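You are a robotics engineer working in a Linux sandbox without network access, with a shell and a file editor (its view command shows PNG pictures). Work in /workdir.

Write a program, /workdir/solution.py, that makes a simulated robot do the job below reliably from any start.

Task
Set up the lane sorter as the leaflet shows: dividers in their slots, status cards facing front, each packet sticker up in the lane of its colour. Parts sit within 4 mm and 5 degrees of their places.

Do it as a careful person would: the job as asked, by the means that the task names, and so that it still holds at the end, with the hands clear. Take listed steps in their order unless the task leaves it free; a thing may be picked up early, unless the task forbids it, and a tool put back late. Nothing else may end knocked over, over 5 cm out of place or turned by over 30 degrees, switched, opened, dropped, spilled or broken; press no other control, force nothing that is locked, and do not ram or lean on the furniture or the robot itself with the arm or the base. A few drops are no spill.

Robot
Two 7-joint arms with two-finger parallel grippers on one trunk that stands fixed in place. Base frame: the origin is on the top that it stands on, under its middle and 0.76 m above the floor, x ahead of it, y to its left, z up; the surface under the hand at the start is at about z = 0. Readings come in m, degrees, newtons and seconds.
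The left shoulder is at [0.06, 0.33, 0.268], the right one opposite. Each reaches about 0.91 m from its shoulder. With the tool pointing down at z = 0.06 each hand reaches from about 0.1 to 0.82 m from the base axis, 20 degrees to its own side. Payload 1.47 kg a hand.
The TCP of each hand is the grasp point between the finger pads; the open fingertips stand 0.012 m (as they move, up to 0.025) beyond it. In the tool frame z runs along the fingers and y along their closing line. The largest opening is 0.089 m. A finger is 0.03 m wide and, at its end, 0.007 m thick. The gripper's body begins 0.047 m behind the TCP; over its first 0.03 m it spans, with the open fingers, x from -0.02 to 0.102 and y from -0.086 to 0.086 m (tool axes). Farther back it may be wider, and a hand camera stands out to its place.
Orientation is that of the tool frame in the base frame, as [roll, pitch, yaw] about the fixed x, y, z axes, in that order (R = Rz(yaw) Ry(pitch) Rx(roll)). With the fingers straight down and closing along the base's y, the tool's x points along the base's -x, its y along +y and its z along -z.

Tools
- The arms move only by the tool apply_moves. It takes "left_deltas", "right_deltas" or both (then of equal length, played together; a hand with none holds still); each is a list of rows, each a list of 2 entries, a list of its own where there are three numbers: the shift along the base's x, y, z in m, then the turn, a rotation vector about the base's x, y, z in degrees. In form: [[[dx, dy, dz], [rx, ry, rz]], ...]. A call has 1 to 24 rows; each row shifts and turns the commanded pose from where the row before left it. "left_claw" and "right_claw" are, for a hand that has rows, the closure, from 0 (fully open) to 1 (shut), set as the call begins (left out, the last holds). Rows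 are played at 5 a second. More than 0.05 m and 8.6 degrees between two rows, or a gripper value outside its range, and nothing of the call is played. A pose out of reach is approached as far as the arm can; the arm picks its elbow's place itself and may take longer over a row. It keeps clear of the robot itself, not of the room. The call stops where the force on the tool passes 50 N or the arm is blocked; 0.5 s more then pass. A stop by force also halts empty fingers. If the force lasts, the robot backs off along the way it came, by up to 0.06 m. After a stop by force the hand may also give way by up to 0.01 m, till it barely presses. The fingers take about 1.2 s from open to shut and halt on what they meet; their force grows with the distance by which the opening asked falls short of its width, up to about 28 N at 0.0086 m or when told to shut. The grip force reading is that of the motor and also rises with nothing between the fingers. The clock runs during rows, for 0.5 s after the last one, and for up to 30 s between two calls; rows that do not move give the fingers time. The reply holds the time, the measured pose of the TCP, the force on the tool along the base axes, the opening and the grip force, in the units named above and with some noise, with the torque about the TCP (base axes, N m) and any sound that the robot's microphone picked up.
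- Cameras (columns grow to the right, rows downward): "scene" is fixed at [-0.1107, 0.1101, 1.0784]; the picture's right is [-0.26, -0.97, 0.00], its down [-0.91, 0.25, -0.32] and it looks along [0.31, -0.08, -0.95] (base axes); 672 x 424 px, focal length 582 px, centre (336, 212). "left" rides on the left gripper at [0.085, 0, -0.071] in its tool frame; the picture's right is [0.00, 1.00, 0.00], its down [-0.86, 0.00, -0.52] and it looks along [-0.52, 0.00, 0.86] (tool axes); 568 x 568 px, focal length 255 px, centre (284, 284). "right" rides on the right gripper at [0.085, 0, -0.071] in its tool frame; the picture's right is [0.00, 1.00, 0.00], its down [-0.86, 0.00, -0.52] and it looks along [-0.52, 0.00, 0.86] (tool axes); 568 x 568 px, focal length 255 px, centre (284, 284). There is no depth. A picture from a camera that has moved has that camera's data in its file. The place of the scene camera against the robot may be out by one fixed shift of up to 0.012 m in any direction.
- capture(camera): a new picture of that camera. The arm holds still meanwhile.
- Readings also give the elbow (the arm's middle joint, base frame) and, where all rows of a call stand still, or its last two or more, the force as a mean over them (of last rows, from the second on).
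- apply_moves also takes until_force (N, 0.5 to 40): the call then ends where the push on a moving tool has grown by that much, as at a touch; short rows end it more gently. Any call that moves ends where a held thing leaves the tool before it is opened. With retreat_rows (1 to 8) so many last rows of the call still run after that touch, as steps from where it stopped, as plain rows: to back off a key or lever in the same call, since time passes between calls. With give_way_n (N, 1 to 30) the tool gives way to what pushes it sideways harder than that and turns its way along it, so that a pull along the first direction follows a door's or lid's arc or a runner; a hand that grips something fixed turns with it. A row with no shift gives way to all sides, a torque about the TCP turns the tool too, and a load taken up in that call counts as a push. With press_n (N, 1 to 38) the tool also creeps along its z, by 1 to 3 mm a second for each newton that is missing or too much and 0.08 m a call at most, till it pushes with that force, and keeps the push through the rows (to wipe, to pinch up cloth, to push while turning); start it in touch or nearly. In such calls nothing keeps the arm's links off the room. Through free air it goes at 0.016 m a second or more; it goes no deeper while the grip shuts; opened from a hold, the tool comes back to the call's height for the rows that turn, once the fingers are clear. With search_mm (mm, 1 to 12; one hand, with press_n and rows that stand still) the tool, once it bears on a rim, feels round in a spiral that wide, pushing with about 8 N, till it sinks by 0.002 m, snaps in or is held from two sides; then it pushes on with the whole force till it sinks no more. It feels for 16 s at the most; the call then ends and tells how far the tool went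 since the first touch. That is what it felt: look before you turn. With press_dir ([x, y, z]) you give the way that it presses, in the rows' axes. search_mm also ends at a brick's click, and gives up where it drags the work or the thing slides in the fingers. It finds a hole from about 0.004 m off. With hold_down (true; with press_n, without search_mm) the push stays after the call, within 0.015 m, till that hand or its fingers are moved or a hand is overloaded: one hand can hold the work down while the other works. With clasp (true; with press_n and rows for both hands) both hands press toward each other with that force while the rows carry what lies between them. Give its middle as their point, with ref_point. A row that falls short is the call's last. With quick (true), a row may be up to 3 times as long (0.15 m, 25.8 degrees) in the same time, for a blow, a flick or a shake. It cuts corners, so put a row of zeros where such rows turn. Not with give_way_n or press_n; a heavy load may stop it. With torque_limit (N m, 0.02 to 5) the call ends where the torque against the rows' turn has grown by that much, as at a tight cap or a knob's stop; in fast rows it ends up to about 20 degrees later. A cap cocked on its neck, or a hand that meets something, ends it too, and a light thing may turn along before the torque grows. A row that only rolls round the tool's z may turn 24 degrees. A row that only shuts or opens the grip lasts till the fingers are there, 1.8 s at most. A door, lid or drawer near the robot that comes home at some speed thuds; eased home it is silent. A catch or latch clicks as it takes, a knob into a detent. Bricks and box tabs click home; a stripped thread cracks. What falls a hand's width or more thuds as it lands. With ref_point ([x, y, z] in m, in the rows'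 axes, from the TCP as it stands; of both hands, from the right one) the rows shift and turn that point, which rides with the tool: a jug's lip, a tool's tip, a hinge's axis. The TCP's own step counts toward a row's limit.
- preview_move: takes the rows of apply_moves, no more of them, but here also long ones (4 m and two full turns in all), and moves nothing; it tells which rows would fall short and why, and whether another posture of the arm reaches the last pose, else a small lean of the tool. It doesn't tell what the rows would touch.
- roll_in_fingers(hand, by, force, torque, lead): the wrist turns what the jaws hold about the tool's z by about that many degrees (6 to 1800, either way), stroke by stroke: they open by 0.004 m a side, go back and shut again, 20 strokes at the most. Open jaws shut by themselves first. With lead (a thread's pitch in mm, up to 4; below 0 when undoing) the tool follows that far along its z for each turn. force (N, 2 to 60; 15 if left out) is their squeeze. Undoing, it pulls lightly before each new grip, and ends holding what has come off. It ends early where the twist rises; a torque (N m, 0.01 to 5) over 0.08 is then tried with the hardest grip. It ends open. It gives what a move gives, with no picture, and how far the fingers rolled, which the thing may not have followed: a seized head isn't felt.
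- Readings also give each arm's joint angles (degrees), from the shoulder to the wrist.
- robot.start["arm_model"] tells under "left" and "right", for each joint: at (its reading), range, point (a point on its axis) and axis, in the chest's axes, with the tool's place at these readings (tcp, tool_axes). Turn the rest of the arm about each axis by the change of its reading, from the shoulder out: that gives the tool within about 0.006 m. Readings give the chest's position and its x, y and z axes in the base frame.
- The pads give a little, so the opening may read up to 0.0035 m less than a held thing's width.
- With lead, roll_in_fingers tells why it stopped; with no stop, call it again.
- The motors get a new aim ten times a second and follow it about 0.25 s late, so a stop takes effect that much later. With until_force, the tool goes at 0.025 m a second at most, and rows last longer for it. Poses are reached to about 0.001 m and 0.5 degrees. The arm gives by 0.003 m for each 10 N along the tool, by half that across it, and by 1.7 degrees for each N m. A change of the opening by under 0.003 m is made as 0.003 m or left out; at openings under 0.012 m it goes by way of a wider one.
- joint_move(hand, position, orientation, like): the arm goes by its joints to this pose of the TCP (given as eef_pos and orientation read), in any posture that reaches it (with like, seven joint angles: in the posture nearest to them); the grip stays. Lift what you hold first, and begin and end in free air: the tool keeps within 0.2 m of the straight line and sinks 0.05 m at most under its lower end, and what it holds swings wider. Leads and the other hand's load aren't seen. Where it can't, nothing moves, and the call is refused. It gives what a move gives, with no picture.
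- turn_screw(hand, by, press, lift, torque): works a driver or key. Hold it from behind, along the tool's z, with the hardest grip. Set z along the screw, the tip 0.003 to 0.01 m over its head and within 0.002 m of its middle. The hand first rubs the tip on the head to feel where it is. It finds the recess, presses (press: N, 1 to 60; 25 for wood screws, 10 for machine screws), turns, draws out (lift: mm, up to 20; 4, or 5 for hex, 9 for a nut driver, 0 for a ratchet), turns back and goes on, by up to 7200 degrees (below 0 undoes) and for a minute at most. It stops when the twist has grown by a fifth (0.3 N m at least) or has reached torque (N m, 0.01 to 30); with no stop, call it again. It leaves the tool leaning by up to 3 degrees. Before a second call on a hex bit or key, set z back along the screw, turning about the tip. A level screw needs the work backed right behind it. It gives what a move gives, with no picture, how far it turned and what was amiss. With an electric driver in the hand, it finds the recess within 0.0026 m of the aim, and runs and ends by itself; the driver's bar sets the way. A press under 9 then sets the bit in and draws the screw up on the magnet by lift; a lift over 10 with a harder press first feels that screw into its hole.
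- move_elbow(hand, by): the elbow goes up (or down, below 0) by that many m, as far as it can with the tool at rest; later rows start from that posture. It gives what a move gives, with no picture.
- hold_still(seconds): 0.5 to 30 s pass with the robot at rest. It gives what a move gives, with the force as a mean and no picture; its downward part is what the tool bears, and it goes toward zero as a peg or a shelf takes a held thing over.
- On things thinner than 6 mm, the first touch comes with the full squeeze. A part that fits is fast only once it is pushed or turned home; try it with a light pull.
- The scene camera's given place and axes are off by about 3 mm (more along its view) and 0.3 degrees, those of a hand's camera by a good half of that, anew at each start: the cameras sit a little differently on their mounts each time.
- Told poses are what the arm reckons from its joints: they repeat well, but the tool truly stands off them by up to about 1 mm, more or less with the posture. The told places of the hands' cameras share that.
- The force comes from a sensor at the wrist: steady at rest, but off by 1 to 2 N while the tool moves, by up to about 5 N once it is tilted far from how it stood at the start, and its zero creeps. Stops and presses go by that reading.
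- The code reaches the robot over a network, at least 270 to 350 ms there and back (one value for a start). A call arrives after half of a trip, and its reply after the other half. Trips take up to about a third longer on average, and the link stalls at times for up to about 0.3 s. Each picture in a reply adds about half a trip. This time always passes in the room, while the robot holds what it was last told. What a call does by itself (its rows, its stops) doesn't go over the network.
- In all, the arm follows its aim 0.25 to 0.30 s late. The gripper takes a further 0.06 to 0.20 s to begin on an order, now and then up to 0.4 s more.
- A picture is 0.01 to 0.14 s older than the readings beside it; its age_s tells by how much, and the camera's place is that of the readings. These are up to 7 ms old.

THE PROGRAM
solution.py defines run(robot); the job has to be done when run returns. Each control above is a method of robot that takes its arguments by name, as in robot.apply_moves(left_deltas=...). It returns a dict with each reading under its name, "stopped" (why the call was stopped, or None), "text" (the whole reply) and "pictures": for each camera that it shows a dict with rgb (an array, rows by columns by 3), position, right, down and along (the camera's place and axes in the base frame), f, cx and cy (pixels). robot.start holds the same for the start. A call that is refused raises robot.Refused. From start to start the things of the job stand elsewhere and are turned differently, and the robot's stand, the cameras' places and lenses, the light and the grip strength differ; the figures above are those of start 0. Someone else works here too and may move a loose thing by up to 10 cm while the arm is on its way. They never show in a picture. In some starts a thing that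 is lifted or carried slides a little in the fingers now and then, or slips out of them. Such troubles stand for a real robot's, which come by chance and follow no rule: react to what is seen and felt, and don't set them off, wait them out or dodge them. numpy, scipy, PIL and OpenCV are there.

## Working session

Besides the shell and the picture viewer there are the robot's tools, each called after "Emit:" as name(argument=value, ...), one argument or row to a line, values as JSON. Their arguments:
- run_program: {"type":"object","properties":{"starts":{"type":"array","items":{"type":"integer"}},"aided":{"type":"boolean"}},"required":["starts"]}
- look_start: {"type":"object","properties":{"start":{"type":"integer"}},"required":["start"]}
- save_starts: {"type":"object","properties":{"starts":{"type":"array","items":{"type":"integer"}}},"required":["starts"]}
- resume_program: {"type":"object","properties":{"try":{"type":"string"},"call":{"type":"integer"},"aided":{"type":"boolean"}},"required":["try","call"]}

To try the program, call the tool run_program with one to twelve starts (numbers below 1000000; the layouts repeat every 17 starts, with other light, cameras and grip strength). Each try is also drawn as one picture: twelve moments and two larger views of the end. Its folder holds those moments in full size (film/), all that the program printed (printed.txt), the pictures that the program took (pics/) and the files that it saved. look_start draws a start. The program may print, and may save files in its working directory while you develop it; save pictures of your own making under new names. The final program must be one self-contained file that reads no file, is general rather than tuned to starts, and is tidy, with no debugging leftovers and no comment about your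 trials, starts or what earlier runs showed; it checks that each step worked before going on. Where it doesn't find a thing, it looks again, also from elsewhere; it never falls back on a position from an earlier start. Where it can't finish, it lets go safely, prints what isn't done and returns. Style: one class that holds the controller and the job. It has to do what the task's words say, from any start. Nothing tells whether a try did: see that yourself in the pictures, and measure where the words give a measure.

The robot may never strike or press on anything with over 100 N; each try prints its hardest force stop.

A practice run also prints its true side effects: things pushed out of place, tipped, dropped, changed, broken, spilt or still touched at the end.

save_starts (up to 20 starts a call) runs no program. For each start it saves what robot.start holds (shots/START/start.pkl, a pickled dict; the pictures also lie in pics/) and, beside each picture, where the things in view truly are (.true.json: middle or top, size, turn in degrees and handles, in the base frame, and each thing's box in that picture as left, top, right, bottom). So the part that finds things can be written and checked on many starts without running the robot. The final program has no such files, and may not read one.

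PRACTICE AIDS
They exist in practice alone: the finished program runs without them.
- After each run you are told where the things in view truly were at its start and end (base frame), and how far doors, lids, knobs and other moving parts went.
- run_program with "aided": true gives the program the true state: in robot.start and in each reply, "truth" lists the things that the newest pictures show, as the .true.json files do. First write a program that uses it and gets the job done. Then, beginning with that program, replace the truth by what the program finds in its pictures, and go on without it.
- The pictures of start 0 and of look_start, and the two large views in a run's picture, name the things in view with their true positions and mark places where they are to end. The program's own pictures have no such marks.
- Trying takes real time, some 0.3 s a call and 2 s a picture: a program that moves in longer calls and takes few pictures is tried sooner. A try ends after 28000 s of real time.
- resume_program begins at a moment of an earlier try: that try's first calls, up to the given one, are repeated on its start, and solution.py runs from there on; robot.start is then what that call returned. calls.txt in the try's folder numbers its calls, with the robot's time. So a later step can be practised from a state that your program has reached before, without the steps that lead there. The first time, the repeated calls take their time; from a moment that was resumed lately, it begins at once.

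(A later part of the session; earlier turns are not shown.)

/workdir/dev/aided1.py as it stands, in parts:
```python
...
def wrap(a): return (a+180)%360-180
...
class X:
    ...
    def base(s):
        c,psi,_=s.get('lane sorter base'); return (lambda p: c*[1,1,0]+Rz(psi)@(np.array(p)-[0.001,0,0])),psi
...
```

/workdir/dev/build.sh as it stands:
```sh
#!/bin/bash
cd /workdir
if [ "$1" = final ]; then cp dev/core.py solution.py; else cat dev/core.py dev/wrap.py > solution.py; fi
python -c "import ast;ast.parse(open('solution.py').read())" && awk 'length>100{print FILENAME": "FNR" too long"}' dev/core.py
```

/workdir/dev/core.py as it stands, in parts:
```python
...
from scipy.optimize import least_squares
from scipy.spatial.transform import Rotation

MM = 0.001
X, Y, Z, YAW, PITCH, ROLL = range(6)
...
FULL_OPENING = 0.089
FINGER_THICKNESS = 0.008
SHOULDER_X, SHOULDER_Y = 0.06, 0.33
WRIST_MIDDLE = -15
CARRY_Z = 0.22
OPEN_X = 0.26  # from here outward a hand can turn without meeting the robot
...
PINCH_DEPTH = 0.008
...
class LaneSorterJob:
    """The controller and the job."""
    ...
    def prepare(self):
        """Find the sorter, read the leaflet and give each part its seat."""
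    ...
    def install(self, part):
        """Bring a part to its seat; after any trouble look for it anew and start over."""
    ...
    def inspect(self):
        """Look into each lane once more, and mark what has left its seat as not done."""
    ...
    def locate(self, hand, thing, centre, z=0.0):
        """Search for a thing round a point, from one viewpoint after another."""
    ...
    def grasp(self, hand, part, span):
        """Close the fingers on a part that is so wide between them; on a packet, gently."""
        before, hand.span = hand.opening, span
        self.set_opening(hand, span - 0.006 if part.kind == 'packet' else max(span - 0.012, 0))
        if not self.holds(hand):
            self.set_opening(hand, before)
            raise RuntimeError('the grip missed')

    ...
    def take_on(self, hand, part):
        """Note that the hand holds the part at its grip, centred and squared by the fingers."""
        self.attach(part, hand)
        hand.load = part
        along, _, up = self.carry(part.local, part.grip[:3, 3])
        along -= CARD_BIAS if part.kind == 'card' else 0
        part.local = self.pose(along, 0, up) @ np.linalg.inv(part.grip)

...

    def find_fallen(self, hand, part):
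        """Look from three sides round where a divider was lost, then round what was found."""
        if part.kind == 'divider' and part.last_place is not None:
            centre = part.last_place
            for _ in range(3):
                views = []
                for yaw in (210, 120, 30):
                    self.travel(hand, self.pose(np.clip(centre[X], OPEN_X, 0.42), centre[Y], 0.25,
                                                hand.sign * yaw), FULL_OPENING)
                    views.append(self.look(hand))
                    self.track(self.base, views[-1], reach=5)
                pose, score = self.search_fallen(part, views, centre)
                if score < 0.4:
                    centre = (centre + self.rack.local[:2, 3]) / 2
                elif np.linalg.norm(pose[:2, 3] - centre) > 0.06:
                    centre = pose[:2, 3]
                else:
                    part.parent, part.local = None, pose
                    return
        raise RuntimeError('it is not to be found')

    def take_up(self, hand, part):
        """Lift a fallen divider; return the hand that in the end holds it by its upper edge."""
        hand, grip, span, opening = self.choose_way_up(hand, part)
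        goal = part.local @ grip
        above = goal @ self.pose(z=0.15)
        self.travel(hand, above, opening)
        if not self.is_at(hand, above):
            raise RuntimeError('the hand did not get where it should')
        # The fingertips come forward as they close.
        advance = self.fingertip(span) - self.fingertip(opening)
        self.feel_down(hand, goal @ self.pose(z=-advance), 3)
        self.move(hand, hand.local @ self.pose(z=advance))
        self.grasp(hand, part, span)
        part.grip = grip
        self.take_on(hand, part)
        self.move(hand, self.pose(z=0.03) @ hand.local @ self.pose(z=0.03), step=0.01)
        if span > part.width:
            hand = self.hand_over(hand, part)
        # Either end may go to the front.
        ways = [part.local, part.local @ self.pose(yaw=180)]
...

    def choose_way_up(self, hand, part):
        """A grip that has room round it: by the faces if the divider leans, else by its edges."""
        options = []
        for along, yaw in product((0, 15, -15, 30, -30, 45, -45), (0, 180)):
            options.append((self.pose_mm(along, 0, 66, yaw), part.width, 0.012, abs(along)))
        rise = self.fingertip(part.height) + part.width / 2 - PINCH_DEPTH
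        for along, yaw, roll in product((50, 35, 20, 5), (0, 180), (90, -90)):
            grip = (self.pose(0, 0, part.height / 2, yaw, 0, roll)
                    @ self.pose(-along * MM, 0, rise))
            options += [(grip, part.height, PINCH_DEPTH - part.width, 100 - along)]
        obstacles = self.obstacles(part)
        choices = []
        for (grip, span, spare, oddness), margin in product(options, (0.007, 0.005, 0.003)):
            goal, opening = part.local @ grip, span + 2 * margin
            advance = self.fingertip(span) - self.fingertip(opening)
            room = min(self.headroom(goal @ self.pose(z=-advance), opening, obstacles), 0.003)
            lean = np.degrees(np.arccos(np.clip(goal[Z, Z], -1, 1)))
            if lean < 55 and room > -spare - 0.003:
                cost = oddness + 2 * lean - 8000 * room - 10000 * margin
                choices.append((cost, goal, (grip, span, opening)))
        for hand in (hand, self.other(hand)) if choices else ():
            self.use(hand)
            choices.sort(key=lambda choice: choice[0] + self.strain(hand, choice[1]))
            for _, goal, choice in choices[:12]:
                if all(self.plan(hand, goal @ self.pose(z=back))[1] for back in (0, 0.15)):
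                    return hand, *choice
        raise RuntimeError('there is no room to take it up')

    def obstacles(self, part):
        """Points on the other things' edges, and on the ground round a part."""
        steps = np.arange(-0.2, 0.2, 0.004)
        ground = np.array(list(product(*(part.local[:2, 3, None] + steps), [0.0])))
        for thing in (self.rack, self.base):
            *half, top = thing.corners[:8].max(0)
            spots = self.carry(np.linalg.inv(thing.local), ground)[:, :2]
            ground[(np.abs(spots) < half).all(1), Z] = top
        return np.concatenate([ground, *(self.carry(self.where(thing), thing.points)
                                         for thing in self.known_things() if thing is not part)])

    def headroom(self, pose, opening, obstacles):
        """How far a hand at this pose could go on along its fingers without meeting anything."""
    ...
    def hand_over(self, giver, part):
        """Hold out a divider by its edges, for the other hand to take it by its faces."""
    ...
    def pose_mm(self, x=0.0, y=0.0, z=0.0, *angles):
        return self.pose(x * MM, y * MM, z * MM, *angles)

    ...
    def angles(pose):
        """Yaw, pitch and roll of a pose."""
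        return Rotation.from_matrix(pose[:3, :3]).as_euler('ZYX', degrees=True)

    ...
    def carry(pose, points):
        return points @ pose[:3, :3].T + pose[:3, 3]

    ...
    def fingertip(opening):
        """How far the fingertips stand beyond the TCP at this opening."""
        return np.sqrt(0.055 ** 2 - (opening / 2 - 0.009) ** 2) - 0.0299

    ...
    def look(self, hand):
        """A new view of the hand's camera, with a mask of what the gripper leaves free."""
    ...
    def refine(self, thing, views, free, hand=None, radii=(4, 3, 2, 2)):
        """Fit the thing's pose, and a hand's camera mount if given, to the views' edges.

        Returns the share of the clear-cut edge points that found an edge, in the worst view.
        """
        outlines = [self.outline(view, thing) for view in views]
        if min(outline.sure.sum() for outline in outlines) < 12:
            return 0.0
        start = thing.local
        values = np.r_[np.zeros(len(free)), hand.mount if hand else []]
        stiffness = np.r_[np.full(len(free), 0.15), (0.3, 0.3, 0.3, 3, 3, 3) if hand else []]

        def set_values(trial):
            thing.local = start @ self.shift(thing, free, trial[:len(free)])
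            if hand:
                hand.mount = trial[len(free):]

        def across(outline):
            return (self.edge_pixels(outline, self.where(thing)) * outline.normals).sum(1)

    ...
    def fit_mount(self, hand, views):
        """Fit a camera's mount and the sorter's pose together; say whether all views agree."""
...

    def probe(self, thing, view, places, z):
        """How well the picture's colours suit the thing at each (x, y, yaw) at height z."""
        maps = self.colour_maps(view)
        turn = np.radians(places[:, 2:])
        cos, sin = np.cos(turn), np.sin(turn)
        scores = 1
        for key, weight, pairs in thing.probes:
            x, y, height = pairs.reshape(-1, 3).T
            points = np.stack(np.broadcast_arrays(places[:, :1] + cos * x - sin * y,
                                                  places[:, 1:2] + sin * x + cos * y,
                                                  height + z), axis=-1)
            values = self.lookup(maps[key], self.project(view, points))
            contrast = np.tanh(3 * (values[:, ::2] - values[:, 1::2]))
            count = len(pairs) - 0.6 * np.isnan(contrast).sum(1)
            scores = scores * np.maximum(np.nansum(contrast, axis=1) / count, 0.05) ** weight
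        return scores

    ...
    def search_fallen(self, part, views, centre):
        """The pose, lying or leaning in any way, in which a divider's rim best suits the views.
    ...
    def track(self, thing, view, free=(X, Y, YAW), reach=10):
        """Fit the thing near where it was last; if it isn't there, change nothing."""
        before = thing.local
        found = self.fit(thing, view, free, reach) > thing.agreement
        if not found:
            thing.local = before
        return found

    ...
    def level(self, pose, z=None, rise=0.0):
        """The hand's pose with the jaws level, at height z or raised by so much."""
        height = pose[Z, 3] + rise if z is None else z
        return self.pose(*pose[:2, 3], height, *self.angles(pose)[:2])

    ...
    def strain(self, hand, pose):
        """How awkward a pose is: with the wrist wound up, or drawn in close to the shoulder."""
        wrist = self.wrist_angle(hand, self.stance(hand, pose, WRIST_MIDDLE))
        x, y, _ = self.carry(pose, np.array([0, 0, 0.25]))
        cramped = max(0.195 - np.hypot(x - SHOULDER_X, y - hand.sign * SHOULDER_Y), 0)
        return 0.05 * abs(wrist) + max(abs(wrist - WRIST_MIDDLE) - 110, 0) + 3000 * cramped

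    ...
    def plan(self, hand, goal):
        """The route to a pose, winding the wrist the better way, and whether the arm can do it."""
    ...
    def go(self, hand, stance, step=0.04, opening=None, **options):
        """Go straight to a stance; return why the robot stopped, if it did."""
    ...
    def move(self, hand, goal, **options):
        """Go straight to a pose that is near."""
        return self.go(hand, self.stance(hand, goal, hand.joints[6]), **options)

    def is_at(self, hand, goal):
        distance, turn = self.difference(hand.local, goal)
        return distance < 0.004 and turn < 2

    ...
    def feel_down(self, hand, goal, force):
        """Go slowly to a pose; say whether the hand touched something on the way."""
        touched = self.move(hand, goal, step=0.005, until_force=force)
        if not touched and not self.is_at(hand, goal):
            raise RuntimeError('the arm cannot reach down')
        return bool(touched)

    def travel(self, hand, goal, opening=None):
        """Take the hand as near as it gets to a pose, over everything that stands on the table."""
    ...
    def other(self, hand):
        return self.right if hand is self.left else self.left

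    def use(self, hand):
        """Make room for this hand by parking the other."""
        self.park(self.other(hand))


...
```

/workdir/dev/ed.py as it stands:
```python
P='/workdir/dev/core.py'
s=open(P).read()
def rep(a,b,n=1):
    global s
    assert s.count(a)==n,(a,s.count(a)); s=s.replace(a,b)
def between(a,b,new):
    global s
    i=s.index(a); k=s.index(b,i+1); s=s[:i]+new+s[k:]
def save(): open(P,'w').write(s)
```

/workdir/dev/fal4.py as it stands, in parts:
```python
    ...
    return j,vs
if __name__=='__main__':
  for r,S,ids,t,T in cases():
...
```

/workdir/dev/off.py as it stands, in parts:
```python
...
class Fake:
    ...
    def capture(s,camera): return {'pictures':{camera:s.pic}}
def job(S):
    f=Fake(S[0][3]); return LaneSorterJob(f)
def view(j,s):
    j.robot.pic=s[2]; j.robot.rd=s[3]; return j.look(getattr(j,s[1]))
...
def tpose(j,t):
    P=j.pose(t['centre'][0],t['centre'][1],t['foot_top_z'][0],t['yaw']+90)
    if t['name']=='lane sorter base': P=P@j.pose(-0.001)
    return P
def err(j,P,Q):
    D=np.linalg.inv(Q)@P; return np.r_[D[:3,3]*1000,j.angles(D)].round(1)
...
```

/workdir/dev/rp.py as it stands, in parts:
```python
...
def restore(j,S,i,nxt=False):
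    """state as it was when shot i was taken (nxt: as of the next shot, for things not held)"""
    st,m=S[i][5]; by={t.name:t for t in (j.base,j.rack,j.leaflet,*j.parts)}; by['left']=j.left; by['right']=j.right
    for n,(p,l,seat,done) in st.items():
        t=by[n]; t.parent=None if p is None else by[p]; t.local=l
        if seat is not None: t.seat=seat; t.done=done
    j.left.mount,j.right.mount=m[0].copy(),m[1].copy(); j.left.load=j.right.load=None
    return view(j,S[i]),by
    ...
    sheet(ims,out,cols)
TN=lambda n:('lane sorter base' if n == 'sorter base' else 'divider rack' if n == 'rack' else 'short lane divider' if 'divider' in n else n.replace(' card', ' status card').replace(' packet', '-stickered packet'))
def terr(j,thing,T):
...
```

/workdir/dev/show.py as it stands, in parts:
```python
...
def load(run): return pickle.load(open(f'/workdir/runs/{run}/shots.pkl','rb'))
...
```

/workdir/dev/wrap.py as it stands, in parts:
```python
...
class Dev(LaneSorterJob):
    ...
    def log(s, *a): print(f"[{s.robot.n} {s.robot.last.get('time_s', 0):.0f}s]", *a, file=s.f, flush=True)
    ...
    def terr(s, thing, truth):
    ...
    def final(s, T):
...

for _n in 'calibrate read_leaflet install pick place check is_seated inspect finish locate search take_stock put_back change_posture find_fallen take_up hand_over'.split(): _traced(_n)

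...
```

```bash
cd /workdir/dev && cat > mt.py <<'EOF'
from rp import *
import glob,core,re,inspect,textwrap
from multiprocessing import Pool
src=textwrap.dedent(inspect.getsource(core.LaneSorterJob.refine))
def one(a):
    r,k=a
    ns=dict(vars(core)); exec(src.replace('(0.3, 0.3, 0.3, 3, 3, 3)',k),ns); core.LaneSorterJob.refine=ns['refine']
    S=load(r); j=job(S); out=[]
    if S[1][4] is None: return out
    for h,ids in (('right',(1,2,3)),('left',(5,6,7))):
        if any(S[i][1]!=h for i in ids) or S[ids[-1]+1][5][1][h=='right'].any()==False: continue
        restore(j,S,ids[0]); vs=[view(j,S[i]) for i in ids]; hand=getattr(j,h)
        if not j.fit_mount(hand,vs): continue
        T=[t for t in S[ids[-1]][4] if t['name']=='lane sorter base']
        if T: out.append(np.r_[err(j,j.base.local,tpose(j,T[0]))[[0,1]], (j.angles(j.base.local)[0]-T[0]['yaw']-90+180)%360-180, hand.mount])
    return out
if __name__=='__main__':
    R=[r.split('/')[-1] for r in sorted(glob.glob('/workdir/runs/01[4578]*')+glob.glob('/workdir/runs/02*'))]
    with Pool(8) as p:
        for k in ('(0.3, 0.3, 0.3, 3, 3, 3)','(0.3, 0.3, 0.3, 15, 3, 3)','(0.3, 0.3, 0.3, 50, 3, 3)','(0.3, 0.3, 0.3, 30, 30, 30)'):
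            A=np.array([x for o in p.map(one,[(r,k) for r in R]) for x in o]); print(k,len(A),'rms',np.sqrt((A**2).mean(0)),'max',np.abs(A).max(0))
EOF
nproc; time OMP_NUM_THREADS=1 python mt.py; grep -m3 -o "'yaw': [-0-9.]*" -r ../runs/021_start1/printed.txt; python -c "
import pickle;S=pickle.load(open('/workdir/runs/021_start1/shots.pkl','rb'));print([t for t in S[1][4] if 'base' in t['name']])"
```

```text
2
(0.3, 0.3, 0.3, 3, 3, 3) 77 rms [0.7  0.75 0.38 1.67 1.59 1.98 0.33 0.19 0.14] max [1.6  2.3  0.92 3.7  4.68 4.04 0.84 0.66 0.42]
(0.3, 0.3, 0.3, 15, 3, 3) 77 rms [0.7  0.75 0.38 1.67 1.59 1.98 0.33 0.19 0.14] max [1.6  2.3  0.91 3.71 4.67 4.02 0.84 0.66 0.42]
(0.3, 0.3, 0.3, 50, 3, 3) 77 rms [0.7  0.75 0.37 1.67 1.57 1.99 0.32 0.18 0.14] max [1.6  2.3  0.8  3.71 4.67 4.02 0.84 0.66 0.42]
(0.3, 0.3, 0.3, 30, 30, 30) 77 rms [0.71 0.75 0.38 1.68 1.6  1.99 0.32 0.18 0.14] max [1.6  2.3  0.86 3.74 4.81 4.05 0.84 0.65 0.44]
[{'name': 'lane sorter base', 'centre': [0.241, -0.033, 0.053], 'size': [0.396, 0.178, 0.105], 'yaw': -101.0, 'tilt': 0, 'foot_top_z': [0.0, 0.105]}]
real	1m54.602s
user	2m56.598s
sys	0m16.744s
```

```bash
cd /workdir/dev && cat > mt.py <<'EOF'
from rp import *
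import glob,core,re,inspect,textwrap
from multiprocessing import Pool
src=textwrap.dedent(inspect.getsource(core.LaneSorterJob.refine))
def one(a):
    r,k=a
    ns=dict(vars(core)); exec(src.replace('hand.mount = trial[len(free):]','hand.mount = trial[len(free):]*'+k),ns); core.LaneSorterJob.refine=ns['refine']
    S=load(r); j=job(S); out=[]
    if S[1][4] is None: return out
    for h,ids in (('right',(1,2,3)),('left',(5,6,7))):
        if any(S[i][1]!=h for i in ids) or S[ids[-1]+1][5][1][h=='right'].any()==False: continue
        restore(j,S,ids[0]); vs=[view(j,S[i]) for i in ids]; hand=getattr(j,h)
        if not j.fit_mount(hand,vs): continue
        T=[t for t in S[ids[-1]][4] if t['name']=='lane sorter base']
        if T: out.append(np.r_[err(j,j.base.local,tpose(j,T[0]))[[0,1]], (j.angles(j.base.local)[0]-T[0]['yaw']-90+180)%360-180, hand.mount])
    return out
if __name__=='__main__':
    R=[r.split('/')[-1] for r in sorted(glob.glob('/workdir/runs/01[4578]*')+glob.glob('/workdir/runs/02*'))]
    with Pool(2) as p:
        for k in ('(1,1,1,1,1,1)','(1,1,1,0,1,1)'):
            O=p.map(one,[(r,k) for r in R]); A=np.array([x for o in O for x in o]); print(k,len(A),'rms',np.sqrt((A**2).mean(0)),'max',np.abs(A).max(0))
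            D=np.array([(o[0]-o[1])[:3] for o in O if len(o)==2]); print('  left-right',np.sqrt((D**2).mean(0)),np.abs(D).max(0))
EOF
time OMP_NUM_THREADS=1 python mt.py
```

```text
(1,1,1,1,1,1) 77 rms [0.7  0.75 0.38 1.67 1.59 1.98 0.33 0.19 0.14] max [1.6  2.3  0.92 3.7  4.68 4.04 0.84 0.66 0.42]
  left-right [0.69 0.82 0.47] [1.4 2.4 1.2]
(1,1,1,0,1,1) 77 rms [0.69 0.71 0.3  1.71 1.51 2.02 0.   0.12 0.13] max [1.7  2.   0.7  4.16 3.54 4.03 0.   0.32 0.3 ]
  left-right [0.68 0.74 0.25] [1.5  1.8  0.58]
real	0m47.156s
user	1m16.345s
sys	0m4.619s
```

```bash
cd /workdir/dev && cp core.py core_v3.py && python - <<'EOF'
import ed; from ed import *
rep("""        values = np.r_[np.zeros(len(free)), hand.mount if hand else []]
        stiffness = np.r_[np.full(len(free), 0.15), (0.3, 0.3, 0.3, 3, 3, 3) if hand else []]
""","""        # The camera's turn about its line of sight cannot be told from the thing's own heading.
        values = np.r_[np.zeros(len(free)), np.delete(hand.mount, YAW) if hand else []]
        stiffness = np.r_[np.full(len(free), 0.15), (0.3, 0.3, 0.3, 3, 3) if hand else []]
""")
rep("hand.mount = trial[len(free):]","hand.mount = np.insert(trial[len(free):], YAW, 0)")
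save()
EOF
cd ..; for s in 4 5 8 9; do echo == $s; grep -n -E "DROP|no room|fallen #" runs/021_start$s/log.txt | cut -c1-150 | tail -8; done; sed -n '1,5p;100,104p' runs/021_start4/calls.txt
```

```text
== 4
135:[110 169s]      fallen #21 0.84 [185.3  43.9   1.2] [74.9  0.  90. ] err [-0.1 -0.8  0.4]
137:[110 169s]     ! take_up there is no room to take it up
193:[142 215s]      fallen #29 0.84 [185.5  44.4   1.6] [75.3  0.  90. ] err [ 0.1 -0.4  0.4]
195:[142 215s]     ! take_up there is no room to take it up
254:[177 270s]      fallen #37 0.84 [185.2  44.7   0.8] [75.1 -0.  90. ] err [ 0.3 -1.2  0.1]
256:[177 270s]     ! take_up there is no room to take it up
312:[209 316s]      fallen #45 0.85 [185.2  44.8   1.6] [75.2  0.  90. ] err [ 0.3 -0.4  0.1]
314:[209 316s]     ! take_up there is no room to take it up
== 5
235:[198 300s]      fallen #35 0.45 [-0.2 29.5 35. ] [-176.8    0.   -52.6] err [0.5 0.6 0.8]
237:[198 300s]     ! take_up there is no room to take it up
293:[230 345s]      fallen #43 0.44 [-3.1 29.7 34.8] [ 2.9  0.  53. ] err [-3.4 -0.6  0.5]
295:[230 345s]     ! take_up there is no room to take it up
351:[262 389s]      fallen #51 0.46 [-2.9 29.6 33.1] [-177.2    0.   -53.9] err [ 2.8  2.  -0.5]
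353:[262 389s]     ! take_up there is no room to take it up
409:[294 434s]      fallen #59 0.45 [ 0.5 29.7 34.5] [-176.9    0.   -53.4] err [-0.5  0.9  0.5]
411:[294 434s]     ! take_up there is no room to take it up
== 8
429:[364 582s]      fallen #64 0.76 [-250.1   71.3    0.7] [71.1  0.  90. ] err [-0.3 -1.3  0.8]
456:[390 595s]     ! take_up there is no room to take it up
512:[422 647s]      fallen #72 0.76 [-250.3   71.8    1.5] [71.5 -0.  90. ] err [-0.2 -0.5  1. ]
539:[448 660s]     ! take_up there is no room to take it up
595:[480 713s]      fallen #80 0.76 [-250.4   71.6    0.5] [71.  0. 90.] err [-0.2 -1.5  0.8]
622:[506 726s]     ! take_up there is no room to take it up
678:[538 777s]      fallen #88 0.75 [-250.    71.6    0.8] [71.1  0.  90. ] err [-0.5 -1.2  1. ]
705:[564 790s]     ! take_up there is no room to take it up
== 9
132:[102 147s]      fallen #18 0.66 [ -25.6 -110.2   23.8] [-130.4   -3.9   84.5] err [ 1.1 -0.4  0.9]
134:[102 147s]     ! take_up there is no room to take it up
192:[136 196s]      fallen #26 0.65 [ -25.5 -110.3   24.3] [-130.2   -3.4   84. ] err [1.  0.2 0.6]
194:[136 196s]     ! take_up there is no room to take it up
252:[170 245s]      fallen #34 0.66 [ -25.3 -110.1   23.4] [-130.3   -3.7   83.9] err [ 0.6 -0.7  0.6]
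254:[170 245s]     ! take_up there is no room to take it up
312:[204 295s]      fallen #42 0.66 [ -25.5 -110.3   23.5] [-130.5   -3.5   84. ] err [ 0.4 -0.6  0.5]
314:[204 295s]     ! take_up there is no room to take it up
1 0.2 s preview_move
2 5.5 s apply_moves
3 5.8 s preview_move
4 8.5 s apply_moves
5 9.9 s hold_still
100 156.3 s apply_moves
101 157.6 s hold_still
102 157.9 s capture
103 158.4 s preview_move
104 161.8 s apply_moves
```

```bash
cd /workdir/dev && python - <<'EOF'
import ed; from ed import *
rep("from scipy.spatial.transform import Rotation","from scipy.spatial.distance import cdist\nfrom scipy.spatial.transform import Rotation")
between("    def find_fallen(self, hand, part):","    def obstacles(self, part):",'''    def find_fallen(self, hand, part):
        """Look from three sides round where a divider was lost, then round what was found."""
        if part.kind == 'divider' and part.last_place is not None:
            centre = part.last_place
            for attempt in range(4):
                views = []
                for yaw in (210, 120, 30):
                    self.travel(hand, self.pose(np.clip(centre[X], OPEN_X, 0.42), centre[Y], 0.25,
                                                hand.sign * (yaw - 20 * attempt)), FULL_OPENING)
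                    views.append(self.look(hand))
                    self.track(self.base, views[-1], reach=5)
                pose, score = self.search_fallen(part, views, centre)
                # A faint match counts only when it shows in the same place twice.
                if np.linalg.norm(pose[:2, 3] - centre) < (0.06 if score > 0.42 else 0.008):
                    part.parent, part.local = None, pose
                    return
                centre = pose[:2, 3] if score > 0.33 else (centre + self.rack.local[:2, 3]) / 2
        raise RuntimeError('it is not to be found')

    def take_up(self, hand, part):
        """Lift a fallen divider; return the hand that in the end holds it by its upper edge."""
        way = self.best_way(hand, self.ways_up(part))
        if way is None:
            self.drag_clear(hand, part)
            raise RuntimeError('it needed more room')
        hand = way.hand
        self.reach_down(way)
        self.move(hand, hand.local @ self.pose(z=way.advance))
        self.grasp(hand, part, way.span)
        part.grip = way.grip
        self.take_on(hand, part)
        self.move(hand, self.pose(z=0.03) @ hand.local @ self.pose(z=0.03), step=0.01)
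        if way.span > part.width:
            hand = self.hand_over(hand, part)
        # Either end may go to the front.
        turns = [part.local, part.local @ self.pose(yaw=180)]
        part.local = min(turns, key=lambda local: self.strain(
            hand, self.base.local @ part.seat @ np.linalg.inv(local)))
        part.grip = np.linalg.inv(part.local)
        return hand

    def ways_up(self, part):
        """Grips that have room round them: by the faces if the divider leans, else by its edges."""
        options = []
        for along, yaw in product((0, 15, -15, 30, -30, 45, -45), (0, 180)):
            options.append((self.pose_mm(along, 0, 66, yaw), part.width, 0.012, abs(along)))
        rise = self.fingertip(part.height) + part.width / 2 - PINCH_DEPTH
        for along, yaw, roll in product((50, 35, 20, 5), (0, 180), (90, -90)):
            grip = (self.pose(0, 0, part.height / 2, yaw, 0, roll)
                    @ self.pose(-along * MM, 0, rise))
            options += [(grip, part.height, PINCH_DEPTH - part.width, 100 - along)]
        obstacles = self.obstacles(part)
        ways = []
        for (grip, span, spare, oddness), margin in product(options, (0.007, 0.005, 0.003)):
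            opening = span + 2 * margin
            # The fingertips come forward as they close.
            advance = self.fingertip(span) - self.fingertip(opening)
            goal = part.local @ grip @ self.pose(z=-advance)
            room = min(self.headroom(goal, opening, obstacles), 0.003)
            lean = np.degrees(np.arccos(np.clip(goal[Z, Z], -1, 1)))
            if lean < 55 and room > -spare - 0.003:
                ways.append(Record(cost=oddness + 2 * lean - 8000 * room - 10000 * margin,
                                   goal=goal, opening=opening, advance=advance, grip=grip,
                                   span=span))
        return ways

    def drag_clear(self, hand, part):
        """Draw a fallen divider toward more room, with the shut fingertips pressed on it."""
        obstacles, rim = self.obstacles(part), self.carry(part.local, part.points[::3])
        walls = np.r_[obstacles[obstacles[:, Z] > rim[:, Z].min() + 0.004, :2],
                      np.linspace((ROBOT_FRONT, -0.5), (ROBOT_FRONT, 0.5), 1000)]

        def crowding(pull):
            return sum(((cdist(walls, self.carry(pull, rim)[:, :2] * share
                               + rim[:, :2] * (1 - share)).min(1) + 0.004) ** -2).sum()
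                       for share in (0.5, 1))

        pull = min((self.pose(*self.pose(yaw=yaw)[:3, X] * length)
                    for yaw in range(0, 360, 20) for length in (0.015, 0.04)), key=crowding)
        ways = []
        for along, yaw in product((0, 25, -25, 50, -50), range(0, 360, 30)):
            spot = self.carry(part.local, np.array([along * MM, 0, part.height / 2]))
            goal = self.pose(z=self.fingertip(0)) @ self.pose(*spot, yaw)
            room = min(self.headroom(end, 0, obstacles) for end in (goal, pull @ goal))
            if room > -0.001:
                ways.append(Record(cost=abs(along) - 3000 * min(room, 0.01), opening=0,
                                   goal=self.pose(z=-0.004) @ goal))
        way = self.best_way(hand, ways)
        if way is None:
            raise RuntimeError('there is no room to get at it')
        self.reach_down(way)
        self.move(way.hand, pull @ way.hand.local, step=0.003, press_n=5)
        self.move(way.hand, self.level(way.hand.local, CARRY_Z))
        part.local = pull @ part.local

    def best_way(self, hand, ways):
        """The cheapest of these ways to a part that this hand, or else the other, can go."""
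        for each in (hand, self.other(hand)) if ways else ():
            self.use(each)
            for way in sorted(ways, key=lambda way: way.cost + self.strain(each, way.goal))[:12]:
                if all(self.plan(each, way.goal @ self.pose(z=back))[1] for back in (0, 0.15)):
                    way.hand = each
                    return way
        return None

    def reach_down(self, way):
        """Come along the fingers to a way's goal, or as far as the first touch."""
        above = way.goal @ self.pose(z=0.15)
        self.travel(way.hand, above, way.opening)
        if not self.is_at(way.hand, above):
            raise RuntimeError('the hand did not get where it should')
        self.feel_down(way.hand, way.goal, 3)

''')
rep("SHOULDER_X, SHOULDER_Y = 0.06, 0.33\n","SHOULDER_X, SHOULDER_Y = 0.06, 0.33\nROBOT_FRONT = 0.1\n")
save()
EOF
grep -n "def between" -A8 ed.py
python - <<'EOF'
s=open('/workdir/dev/wrap.py').read()
a=s.index("    def choose_way_up"); b=s.index("    def probe")
s=s[:a]+'''    def best_way(s, hand, ways):
        w = super().best_way(hand, ways)
        s.log('  ' * s.depth, 'way', len(ways), w and (w.hand.side, 'open', round(w.opening * 1000), (w.goal[:3, 3] * 1000).round(), s.angles(w.goal).round())); return w
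'''+s[b:]
s=s.replace("take_up hand_over'","take_up hand_over drag_clear'")
open('/workdir/dev/wrap.py','w').write(s)
EOF
cat > res.py <<'EOF'

class Res(Dev):
    def run(s):
        try:
            s.prepare(); s.locate(s.left, s.rack, s.base.local[:2, 3] + (0.06, 0.35))
            T = s.robot.capture(camera='scene')['truth']; inv = np.linalg.inv(s.base.local); D = [t for t in T if t['name'] == 'short lane divider']
            for d in s.dividers:
                if any(np.linalg.norm(s.carry(inv, np.array(t['centre'])) - d.seat[:3, 3] - (0, 0, .0325)) < .005 for t in D): d.done, d.parent, d.local = True, s.base, d.seat
            d = [d for d in s.dividers if not d.done][0]; d.last_place = np.array(PLACE); 
            s.install(d)
            s.robot.capture(camera='scene'); s.parts = s.dividers; s.final(s.robot.truth)
        except RuntimeError as e: print('Stopped', e)
        except Exception:
            s.log(traceback.format_exc()); print(traceback.format_exc()[-600:])
        finally:
            pickle.dump(s.shots, open('shots.pkl', 'wb'))
    def drag_clear(s, hand, part):
        try: Dev.drag_clear(s, hand, part)
        finally: s.robot.capture(camera='scene'); s.log('AFTER DRAG', s.terr(part, s.robot.truth))


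def run(robot):
    Res(robot).run()
EOF
cat > rs.sh <<'EOF'
#!/bin/bash
cd /workdir; dev/build.sh; (cat dev/core.py dev/wrap.py dev/res.py; echo "PLACE = $1, $2") > solution.py
EOF
chmod +x rs.sh; cd ..; for p in "4 110" "5 198" "8 364" "9 102"; do set -- $p; grep -E "^\[($(($2-4))|$(($2-3))|$(($2-2))|$(($2-1))) .* go " runs/021_start$1/log.txt | tail -1 | cut -c1-80; done; dev/rs.sh 0.42 0.0
```

```text
6:def between(a,b,new):
7-    global s
8-    i=s.index(a); k=s.index(b,i+1); s=s[:i]+new+s[k:]
9-def save(): open(P,'w').write(s)
[108 167s]      go l [402. -24. 250.  30.   0.   0.] off [-0.7 -0.3 -0.1] gap 88
[196 298s]      go l [354.  69. 250.  30.   0.   0.] off [-0.2 -0.7 -0.1] gap 88
[362 580s]      go l [260. 278. 250.  30.   0.   0.] off [-0.2 -0.3  0.3] gap 88
[100 146s]      go l [260. 107. 250.  30.   0.   0.] off [ 0.  -0.2  0. ] gap 88
```

Emit:
resume_program(
  try="021_start4",
  call=110,
  aided=true,
)

```text
start 4: the program ran to its end; ended at 431 s after 156 calls; force stops 0; side effects: none; picture: runs/022_start4/film.png
truly, at the start (base frame, m): lane sorter base middle [0.259, -0.1, 0.053], turned -81.0 degrees; short lane divider middle [0.381, 0.358, 0.042], turned -91.0 degrees; short lane divider middle [0.38, 0.313, 0.042], turned -91.0 degrees; short lane divider middle [0.38, 0.268, 0.042], turned -91.0 degrees; yellow status card middle [0.353, 0.196, 0.039], turned -91.0 degrees; blue status card middle [0.453, 0.194, 0.039], turned -91.0 degrees; green status card middle [0.303, 0.196, 0.039], turned -91.0 degrees; red status card middle [0.403, 0.195, 0.039], turned -91.0 degrees; yellow-stickered packet middle [0.484, -0.472, 0.024], turned -90.0 degrees; blue-stickered packet middle [0.329, -0.385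, 0.02], turned -90.0 degrees; green-stickered packet middle [0.328, -0.471, 0.022], turned -90.0 degrees; red-stickered packet middle [0.485, -0.386, 0.027], turned -90.0 degrees; divider rack middle [0.38, 0.263, 0.014], turned -91.0 degrees; lane sorter leaflet middle [0.571, -0.093, 0.133], turned -92.0 degrees; left end divider middle [0.495, 0.444, 0.045], turned -91.0 degrees; packet tray middle [0.407, -0.428, 0.007], turned -90.0 degrees
truly, at the end (base frame, m): lane sorter base middle [0.259, -0.1, 0.053], turned -81.0 degrees; short lane divider middle [0.381, 0.358, 0.042], turned -91.0 degrees; short lane divider middle [0.38, 0.313, 0.042], turned -91.0 degrees; short lane divider middle [0.272, -0.194, 0.047], turned 99.0 degrees; yellow status card middle [0.353, 0.196, 0.039], turned -91.0 degrees; blue status card middle [0.453, 0.194, 0.039], turned -91.0 degrees; green status card middle [0.303, 0.196, 0.039], turned -91.0 degrees; red status card middle [0.403, 0.195, 0.039], turned -91.0 degrees; yellow-stickered packet middle [0.484, -0.472, 0.024], turned -90.0 degrees; blue-stickered packet middle [0.329, -0.385, 0.02], turned -90.0 degrees; green-stickered packet middle [0.328, -0.471, 0.022], turned -90.0 degrees; red-stickered packet middle [0.485, -0.386, 0.027], turned -90.0 degrees; lane sorter leaflet middle [0.571, -0.093, 0.133], turned -92.0 degrees; tall carton middle [0.367, 0.695, 0.143], turned -97.0 degrees; packet tray middle [0.407, -0.428, 0.007], turned -90.0 degrees; left end divider middle [0.495, 0.444, 0.045], turned -91.0 degrees
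Lanes from left to right: yellow, blue, green, red
The divider 1: it needed more room.
```

```bash
cd /workdir; cat > dev/dl.sh <<'EOF'
#!/bin/bash
for r in /workdir/runs/$1*; do echo == $(basename $r); grep -E 'DROP|fallen #|way |in hand|FINAL|AFTER|^\[[0-9]* [0-9]*s\]   +! (pick|place|take_up|find_fallen|locate)' $r/log.txt | grep -v 'slipped out' | sed 's/  */ /g; s/ [0-9]*s\]/]/' | cut -c1-130; done
EOF
dev/dl.sh 022; grep -A12 "> drag_clear" runs/022_start4/log.txt | cut -c1-190; dev/rs.sh 0.33 0.05
```

```text
== 022_start4
[75] fallen #14 0.86 [185.7 44.2 0.8] [75.1 0. 90. ] err [ 0.1 -1.2 0.1]
[75] way 0 None
[77] way 36 ('left', 'open', 0, array([434., -28., 21.]), array([150., 0., 0.]))
[85] AFTER DRAG err [ 3.4 -1.2 -1.2] 168.9
[85] ! take_up it needed more room
[118] fallen #22 0.84 [184.3 81.1 0.9] [75.1 -0. 90. ] err [ 0.2 -1.1 -0.4]
[120] way 16 ('left', 'open', 79, array([424., -27., 10.]), array([84., 0., 0.]))
[156] FINAL d1:[ 0.9 -0.1 0. ] -180.0 d2:[ 0.9 94.9 0. ] -180.0 d3:[ 0.9 189.9 0. ] -180.0
[75 287s]     > drag_clear left divider 1
[77 287s]        way 36 ('left', 'open', 0, array([434., -28.,  21.]), array([150.,   0.,   0.]))
[79 296s]        go l [434. -28. 220. 150.   0.   0.] off [-0.2 -0.1  0.3] gap 88.4 F [ 0.1 -0.5  0.8] q [ 61  10 -19 107   3  64  11] ez 0.55 [12 25]  
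[80 298s]        go l [434. -28. 171. 150.   0.   0.] off [-0.3 -0.2 -0.1] gap 0.0 F [-0.3 -0.2  0.5] q [ 60  13 -18 111   5  57  10] ez 0.54 [13 23]  
[82 306s]        go l [434. -28.  21. 150.   0.   0.] off [ 0.5 -0.   6.2] gap 0.0 F [-0.1 -1.   0.4] q [ 59  28 -15 117  13  37   5] ez 0.50 [16 18] stopped in row 6 (left hand): the force 
[83 309s]        go l [428.  11.  27. 150.  -0.   0.] off [-0.3 -2.4 -0.5] gap 0.0 F [-0.1 -2.   5.2] q [ 57  23 -16 125  12  33   2] ez 0.52 [16 20]  
[84 311s]        go l [427.   9. 220. 150.   0.   0.] off [-1.   2.6 -3.6] gap 0.0 F [-0.1 -0.5  0.2] q [ 58   4 -18 115   1  62  10] ez 0.56 [11 27]  
[85 311s] AFTER DRAG err [ 3.4 -1.2 -1.2] 168.9
[85 311s]     ! take_up it needed more room
[85 311s]   > put_back left
[85 311s]   > put_back right
[85 311s]   > locate left rack
[87 316s]      go l [379. 262. 340.  20.   0.   0.] off [-0.5 -1.   0.9] gap 0.0 F [-0.3 -0.6  0.3] q [  64  -40  -36  125  -22   89 -124] ez 0.52 [ 2 48]  
```

Emit:
resume_program(
  try="021_start5",
  call=198,
  aided=true,
)

```text
start 5: the program ran to its end; ended at 592 s after 175 calls; force stops 0; side effects: none; picture: runs/023_start5/film.png
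truly, at the start (base frame, m): lane sorter base middle [0.359, 0.014, 0.053], turned -98.0 degrees; short lane divider middle [0.34, 0.455, 0.042], turned -90.0 degrees; short lane divider middle [0.34, 0.41, 0.042], turned -90.0 degrees; short lane divider middle [0.34, 0.365, 0.042], turned -90.0 degrees; yellow status card middle [0.315, 0.292, 0.039], turned -90.0 degrees; blue status card middle [0.415, 0.292, 0.039], turned -90.0 degrees; green status card middle [0.265, 0.292, 0.039], turned -90.0 degrees; red status card middle [0.365, 0.292, 0.039], turned -90.0 degrees; yellow-stickered packet middle [0.465, -0.353, 0.024], turned -90.0 degrees; blue-stickered packet middle [0.309, -0.268, 0.02], turned -90.0 degrees; green-stickered packet middle [0.309, -0.354, 0.022], turned -90.0 degrees; red-stickered packet middle [0.465, -0.267, 0.027], turned -90.0 degrees; divider rack middle [0.34, 0.36, 0.014], turned -90.0 degrees; lane sorter leaflet middle [0.598, 0.031, 0.133], turned -90.0 degrees; status card middle [0.652, 0.428, 0.033], turned -91.0 degrees; left end divider middle [0.495, 0.544, 0.045], turned -91.0 degrees
truly, at the end (base frame, m): lane sorter base middle [0.359, 0.014, 0.053], turned -98.0 degrees; short lane divider middle [0.34, 0.455, 0.042], turned -90.0 degrees; short lane divider middle [0.358, 0.014, 0.047], turned 82.0 degrees; short lane divider middle [0.345, -0.08, 0.047], turned 82.0 degrees; yellow status card middle [0.315, 0.292, 0.039], turned -90.0 degrees; blue status card middle [0.415, 0.292, 0.039], turned -90.0 degrees; green status card middle [0.265, 0.292, 0.039], turned -90.0 degrees; red status card middle [0.365, 0.292, 0.039], turned -90.0 degrees; yellow-stickered packet middle [0.465, -0.353, 0.024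], turned -90.0 degrees; blue-stickered packet middle [0.309, -0.268, 0.02], turned -90.0 degrees; green-stickered packet middle [0.309, -0.354, 0.022], turned -90.0 degrees; red-stickered packet middle [0.465, -0.267, 0.027], turned -90.0 degrees; lane sorter leaflet middle [0.598, 0.031, 0.133], turned -90.0 degrees; packet tray middle [0.387, -0.311, 0.007], turned -90.0 degrees; tall carton middle [0.367, 0.795, 0.143], turned -97.0 degrees; divider rack middle [0.34, 0.36, 0.014], turned -90.0 degrees
Lanes from left to right: yellow, blue, green, red
The divider 2: it needed more room.
```

```bash
cd /workdir; dev/dl.sh 023; dev/rs.sh 0.16 0.27
```

```text
== 023_start5
[75] fallen #14 0.46 [ 0.5 29.7 35.9] [ 2.6 0. 52.6] err [0.4 0.2 1.2]
[75] way 0 None
[77] way 52 ('left', 'open', 0, array([362., 43., 56.]), array([90., 0., 0.]))
[86] AFTER DRAG err [-31.5 23.1 2.5] 113.9
[86] ! take_up it needed more room
[119] fallen #22 0.52 [-1. 40. 14.8] [-179.9 0. 90. ] err [-0.3 -1.2 -0.8]
[131] fallen #25 0.45 [-1.2 40.5 15.6] [-179.7 0. 90. ] err [ 0.3 -0.4 -0. ]
[133] way 12 ('left', 'open', 79, array([312., 60., 25.]), array([-7., 0., -0.]))
[175] FINAL d1:[-0.2 0. -0. ] -180.0 d2:[-0. 0.1 -0. ] -180.0 d3:[-0. 95.1 -0. ] -180.0
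```

Emit:
resume_program(
  try="021_start8",
  call=364,
  aided=true,
)

```text
start 8: the program ran to its end; ended at 1312 s after 714 calls; force stops 0; side effects: none; picture: runs/024_start8/film.png
truly, at the start (base frame, m): lane sorter base middle [0.265, 0.018, 0.053], turned -136.0 degrees; short lane divider middle [0.34, 0.463, 0.042], turned -90.0 degrees; short lane divider middle [0.34, 0.418, 0.042], turned -90.0 degrees; short lane divider middle [0.34, 0.373, 0.042], turned -90.0 degrees; yellow status card middle [0.316, 0.299, 0.039], turned -90.0 degrees; blue status card middle [0.416, 0.3, 0.039], turned -90.0 degrees; green status card middle [0.266, 0.299, 0.039], turned -90.0 degrees; red status card middle [0.366, 0.3, 0.039], turned -90.0 degrees; yellow-stickered packet middle [0.411, -0.383, 0.024], turned -89.0 degrees; blue-stickered packet middle [0.254, -0.299, 0.02], turned -89.0 degrees; green-stickered packet middle [0.255, -0.385, 0.022], turned -89.0 degrees; red-stickered packet middle [0.41, -0.297, 0.027], turned -89.0 degrees; lane sorter leaflet middle [0.593, 0.002, 0.133], turned -91.0 degrees; divider rack middle [0.34, 0.368, 0.014], turned -90.0 degrees; packet tray middle [0.332, -0.341, 0.007], turned -89.0 degrees
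truly, at the end (base frame, m): lane sorter base middle [0.265, 0.018, 0.053], turned -136.0 degrees; short lane divider middle [0.142, 0.249, 0.002], turned -67.0 degrees; short lane divider middle [0.264, 0.019, 0.047], turned -136.0 degrees; short lane divider middle [0.195, -0.047, 0.047], turned -136.0 degrees; yellow status card middle [0.316, 0.299, 0.039], turned -89.0 degrees; blue status card middle [0.416, 0.3, 0.039], turned -89.0 degrees; green status card middle [0.266, 0.298, 0.039], turned -89.0 degrees; red status card middle [0.366, 0.299, 0.039], turned -89.0 degrees; yellow-stickered packet middle [0.411, -0.383, 0.024], turned -89.0 degrees; blue-stickered packet middle [0.254, -0.299, 0.02], turned -89.0 degrees; green-stickered packet middle [0.255, -0.385, 0.022], turned -89.0 degrees; red-stickered packet middle [0.41, -0.297, 0.027], turned -89.0 degrees; status card middle [0.238, -0.535, 0.033], turned -90.0 degrees; in-progress sign stand middle [0.299, -0.535, 0.026], turned -90.0 degrees; status card middle [0.438, -0.535, 0.033], turned -90.0 degrees; tall carton middle [0.367, 0.795, 0.143], turned -97.0 degrees
Lanes from left to right: yellow, blue, green, red
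The divider 3: there is no room to get at it.
The divider 3: there is no room to get at it.
The divider 3: there is no room to get at it.
The divider 3: there is no room to get at it.
The divider 3: there is no room to get at it.
The divider 3: there is no room to get at it.
The divider 3: there is no room to get at it.
The divider 3: there is no room to get at it.
Stopped the divider 3 will not go to its seat
```

```bash
cd /workdir; dev/dl.sh 024; dev/rs.sh 0.26 0.107
```

```text
== 024_start8
[75] fallen #14 0.77 [-250.1 71.8 1.1] [71.2 -0. 90. ] err [ 0.4 -0.9 -0.5]
[101] way 15 None
[125] way 60 None
[126] AFTER DRAG err [ 0.4 -0.9 -0.5] 1.9
[126] ! take_up there is no room to get at it
[159] fallen #22 0.76 [-250.4 71.3 1.7] [71.4 -0. 90. ] err [ 0.1 -0.3 -0.3]
[185] way 15 None
[209] way 60 None
[210] AFTER DRAG err [ 0.1 -0.3 -0.3] 2.0
[210] ! take_up there is no room to get at it
[243] fallen #30 0.75 [-250.1 71.7 1.8] [71.1 0. 90. ] err [ 0.4 -0.2 -0.5]
[269] way 15 None
[293] way 60 None
[294] AFTER DRAG err [ 0.4 -0.2 -0.5] 1.8
[294] ! take_up there is no room to get at it
[327] fallen #38 0.76 [-250.1 72.3 1.4] [71.5 -0. 90. ] err [ 0.9 -0.6 -0.4]
[353] way 15 None
[377] way 60 None
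[378] AFTER DRAG err [ 0.9 -0.6 -0.4] 2.1
[378] ! take_up there is no room to get at it
[411] fallen #46 0.75 [-250.2 72. 1.5] [71.1 -0. 90. ] err [ 0.6 -0.5 -0.3]
[437] way 15 None
[461] way 60 None
[462] AFTER DRAG err [ 0.6 -0.5 -0.3] 1.7
[462] ! take_up there is no room to get at it
[495] fallen #54 0.75 [-250.2 71.9 2. ] [70.8 -0. 90. ] err [ 0.3 0. -0.2]
[521] way 15 None
[545] way 60 None
[546] AFTER DRAG err [ 0.3 0. -0.2] 1.5
[546] ! take_up there is no room to get at it
[579] fallen #62 0.75 [-250. 71.6 1.6] [71.2 -0. 90. ] err [-0. -0.4 0.1]
[605] way 15 None
[629] way 60 None
[630] AFTER DRAG err [-0. -0.4 0.1] 1.9
[630] ! take_up there is no room to get at it
[663] fallen #70 0.76 [-249.8 72. 2. ] [71.2 -0. 90. ] err [ 0.6 -0. -0.1]
[689] way 15 None
[713] way 60 None
[714] AFTER DRAG err [ 0.6 -0. -0.1] 1.9
[714] ! take_up there is no room to get at it
```

Emit:
resume_program(
  try="021_start9",
  call=102,
  aided=true,
)

```text
start 9: the program ran to its end; ended at 433 s after 179 calls; force stops 0; side effects: none; picture: runs/025_start9/film.png
truly, at the start (base frame, m): lane sorter base middle [0.271, 0.013, 0.053], turned 123.0 degrees; short lane divider middle [0.34, 0.455, 0.042], turned -90.0 degrees; short lane divider middle [0.34, 0.41, 0.042], turned -90.0 degrees; short lane divider middle [0.34, 0.365, 0.042], turned -90.0 degrees; yellow status card middle [0.315, 0.292, 0.039], turned -90.0 degrees; blue status card middle [0.415, 0.292, 0.039], turned -90.0 degrees; green status card middle [0.265, 0.292, 0.039], turned -90.0 degrees; red status card middle [0.365, 0.292, 0.039], turned -90.0 degrees; yellow-stickered packet middle [0.463, -0.357, 0.024], turned -90.0 degrees; blue-stickered packet middle [0.307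, -0.271, 0.02], turned -90.0 degrees; green-stickered packet middle [0.307, -0.357, 0.022], turned -90.0 degrees; red-stickered packet middle [0.463, -0.271, 0.027], turned -90.0 degrees; divider rack middle [0.34, 0.36, 0.014], turned -90.0 degrees; status card middle [0.652, 0.428, 0.033], turned -91.0 degrees; left end divider middle [0.495, 0.544, 0.045], turned -91.0 degrees; lane sorter leaflet middle [0.581, 0.035, 0.133], turned -87.0 degrees
truly, at the end (base frame, m): lane sorter base middle [0.271, 0.013, 0.053], turned 123.0 degrees; short lane divider middle [0.34, 0.455, 0.042], turned -90.0 degrees; short lane divider middle [0.34, 0.41, 0.042], turned -90.0 degrees; short lane divider middle [0.22, 0.094, 0.047], turned -57.0 degrees; yellow status card middle [0.315, 0.292, 0.039], turned -90.0 degrees; blue status card middle [0.415, 0.292, 0.039], turned -90.0 degrees; green status card middle [0.265, 0.292, 0.039], turned -90.0 degrees; red status card middle [0.365, 0.292, 0.039], turned -90.0 degrees; yellow-stickered packet middle [0.463, -0.357, 0.024], turned -90.0 degrees; blue-stickered packet middle [0.307, -0.271, 0.02], turned -90.0 degrees; green-stickered packet middle [0.307, -0.357, 0.022], turned -90.0 degrees; red-stickered packet middle [0.463, -0.271, 0.027], turned -90.0 degrees; lane sorter leaflet middle [0.581, 0.035, 0.133], turned -87.0 degrees; divider rack middle [0.34, 0.36, 0.014], turned -90.0 degrees; tall carton middle [0.367, 0.795, 0.143], turned -97.0 degrees; left end divider middle [0.495, 0.544, 0.045], turned -91.0 degrees
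Lanes from left to right: yellow, blue, green, red
The divider 1: it needed more room.
```

```bash
cd /workdir; dev/dl.sh 025
```

```text
== 025_start9
[78] fallen #14 0.64 [ -25.8 -110.3 23.6] [-130.4 0. 84.2] err [ 0.9 -0.5 0.8]
[90] fallen #17 0.63 [ -25.8 -110.5 25.2] [-130.4 0. 82.6] err [1.1 1.1 0.9]
[90] way 0 None
[92] way 33 ('left', 'open', 0, array([233., 121., 46.]), array([120., 0., 0.]))
[102] AFTER DRAG err [-10.5 9.1 1.4] 139.1
[102] ! take_up it needed more room
[137] fallen #25 0.64 [ -6.3 -89.9 16.2] [-130.6 0. 90. ] err [1.2 0.2 0.8]
[139] way 6 ('left', 'open', 79, array([230., 113., 26.]), array([-97., 0., -0.]))
[179] FINAL d1:[0.3 0.7 0. ] -180.0 d2:[ 0.3 95.7 0. ] -180.0 d3:[ 0.3 190.7 0. ] -180.0
```

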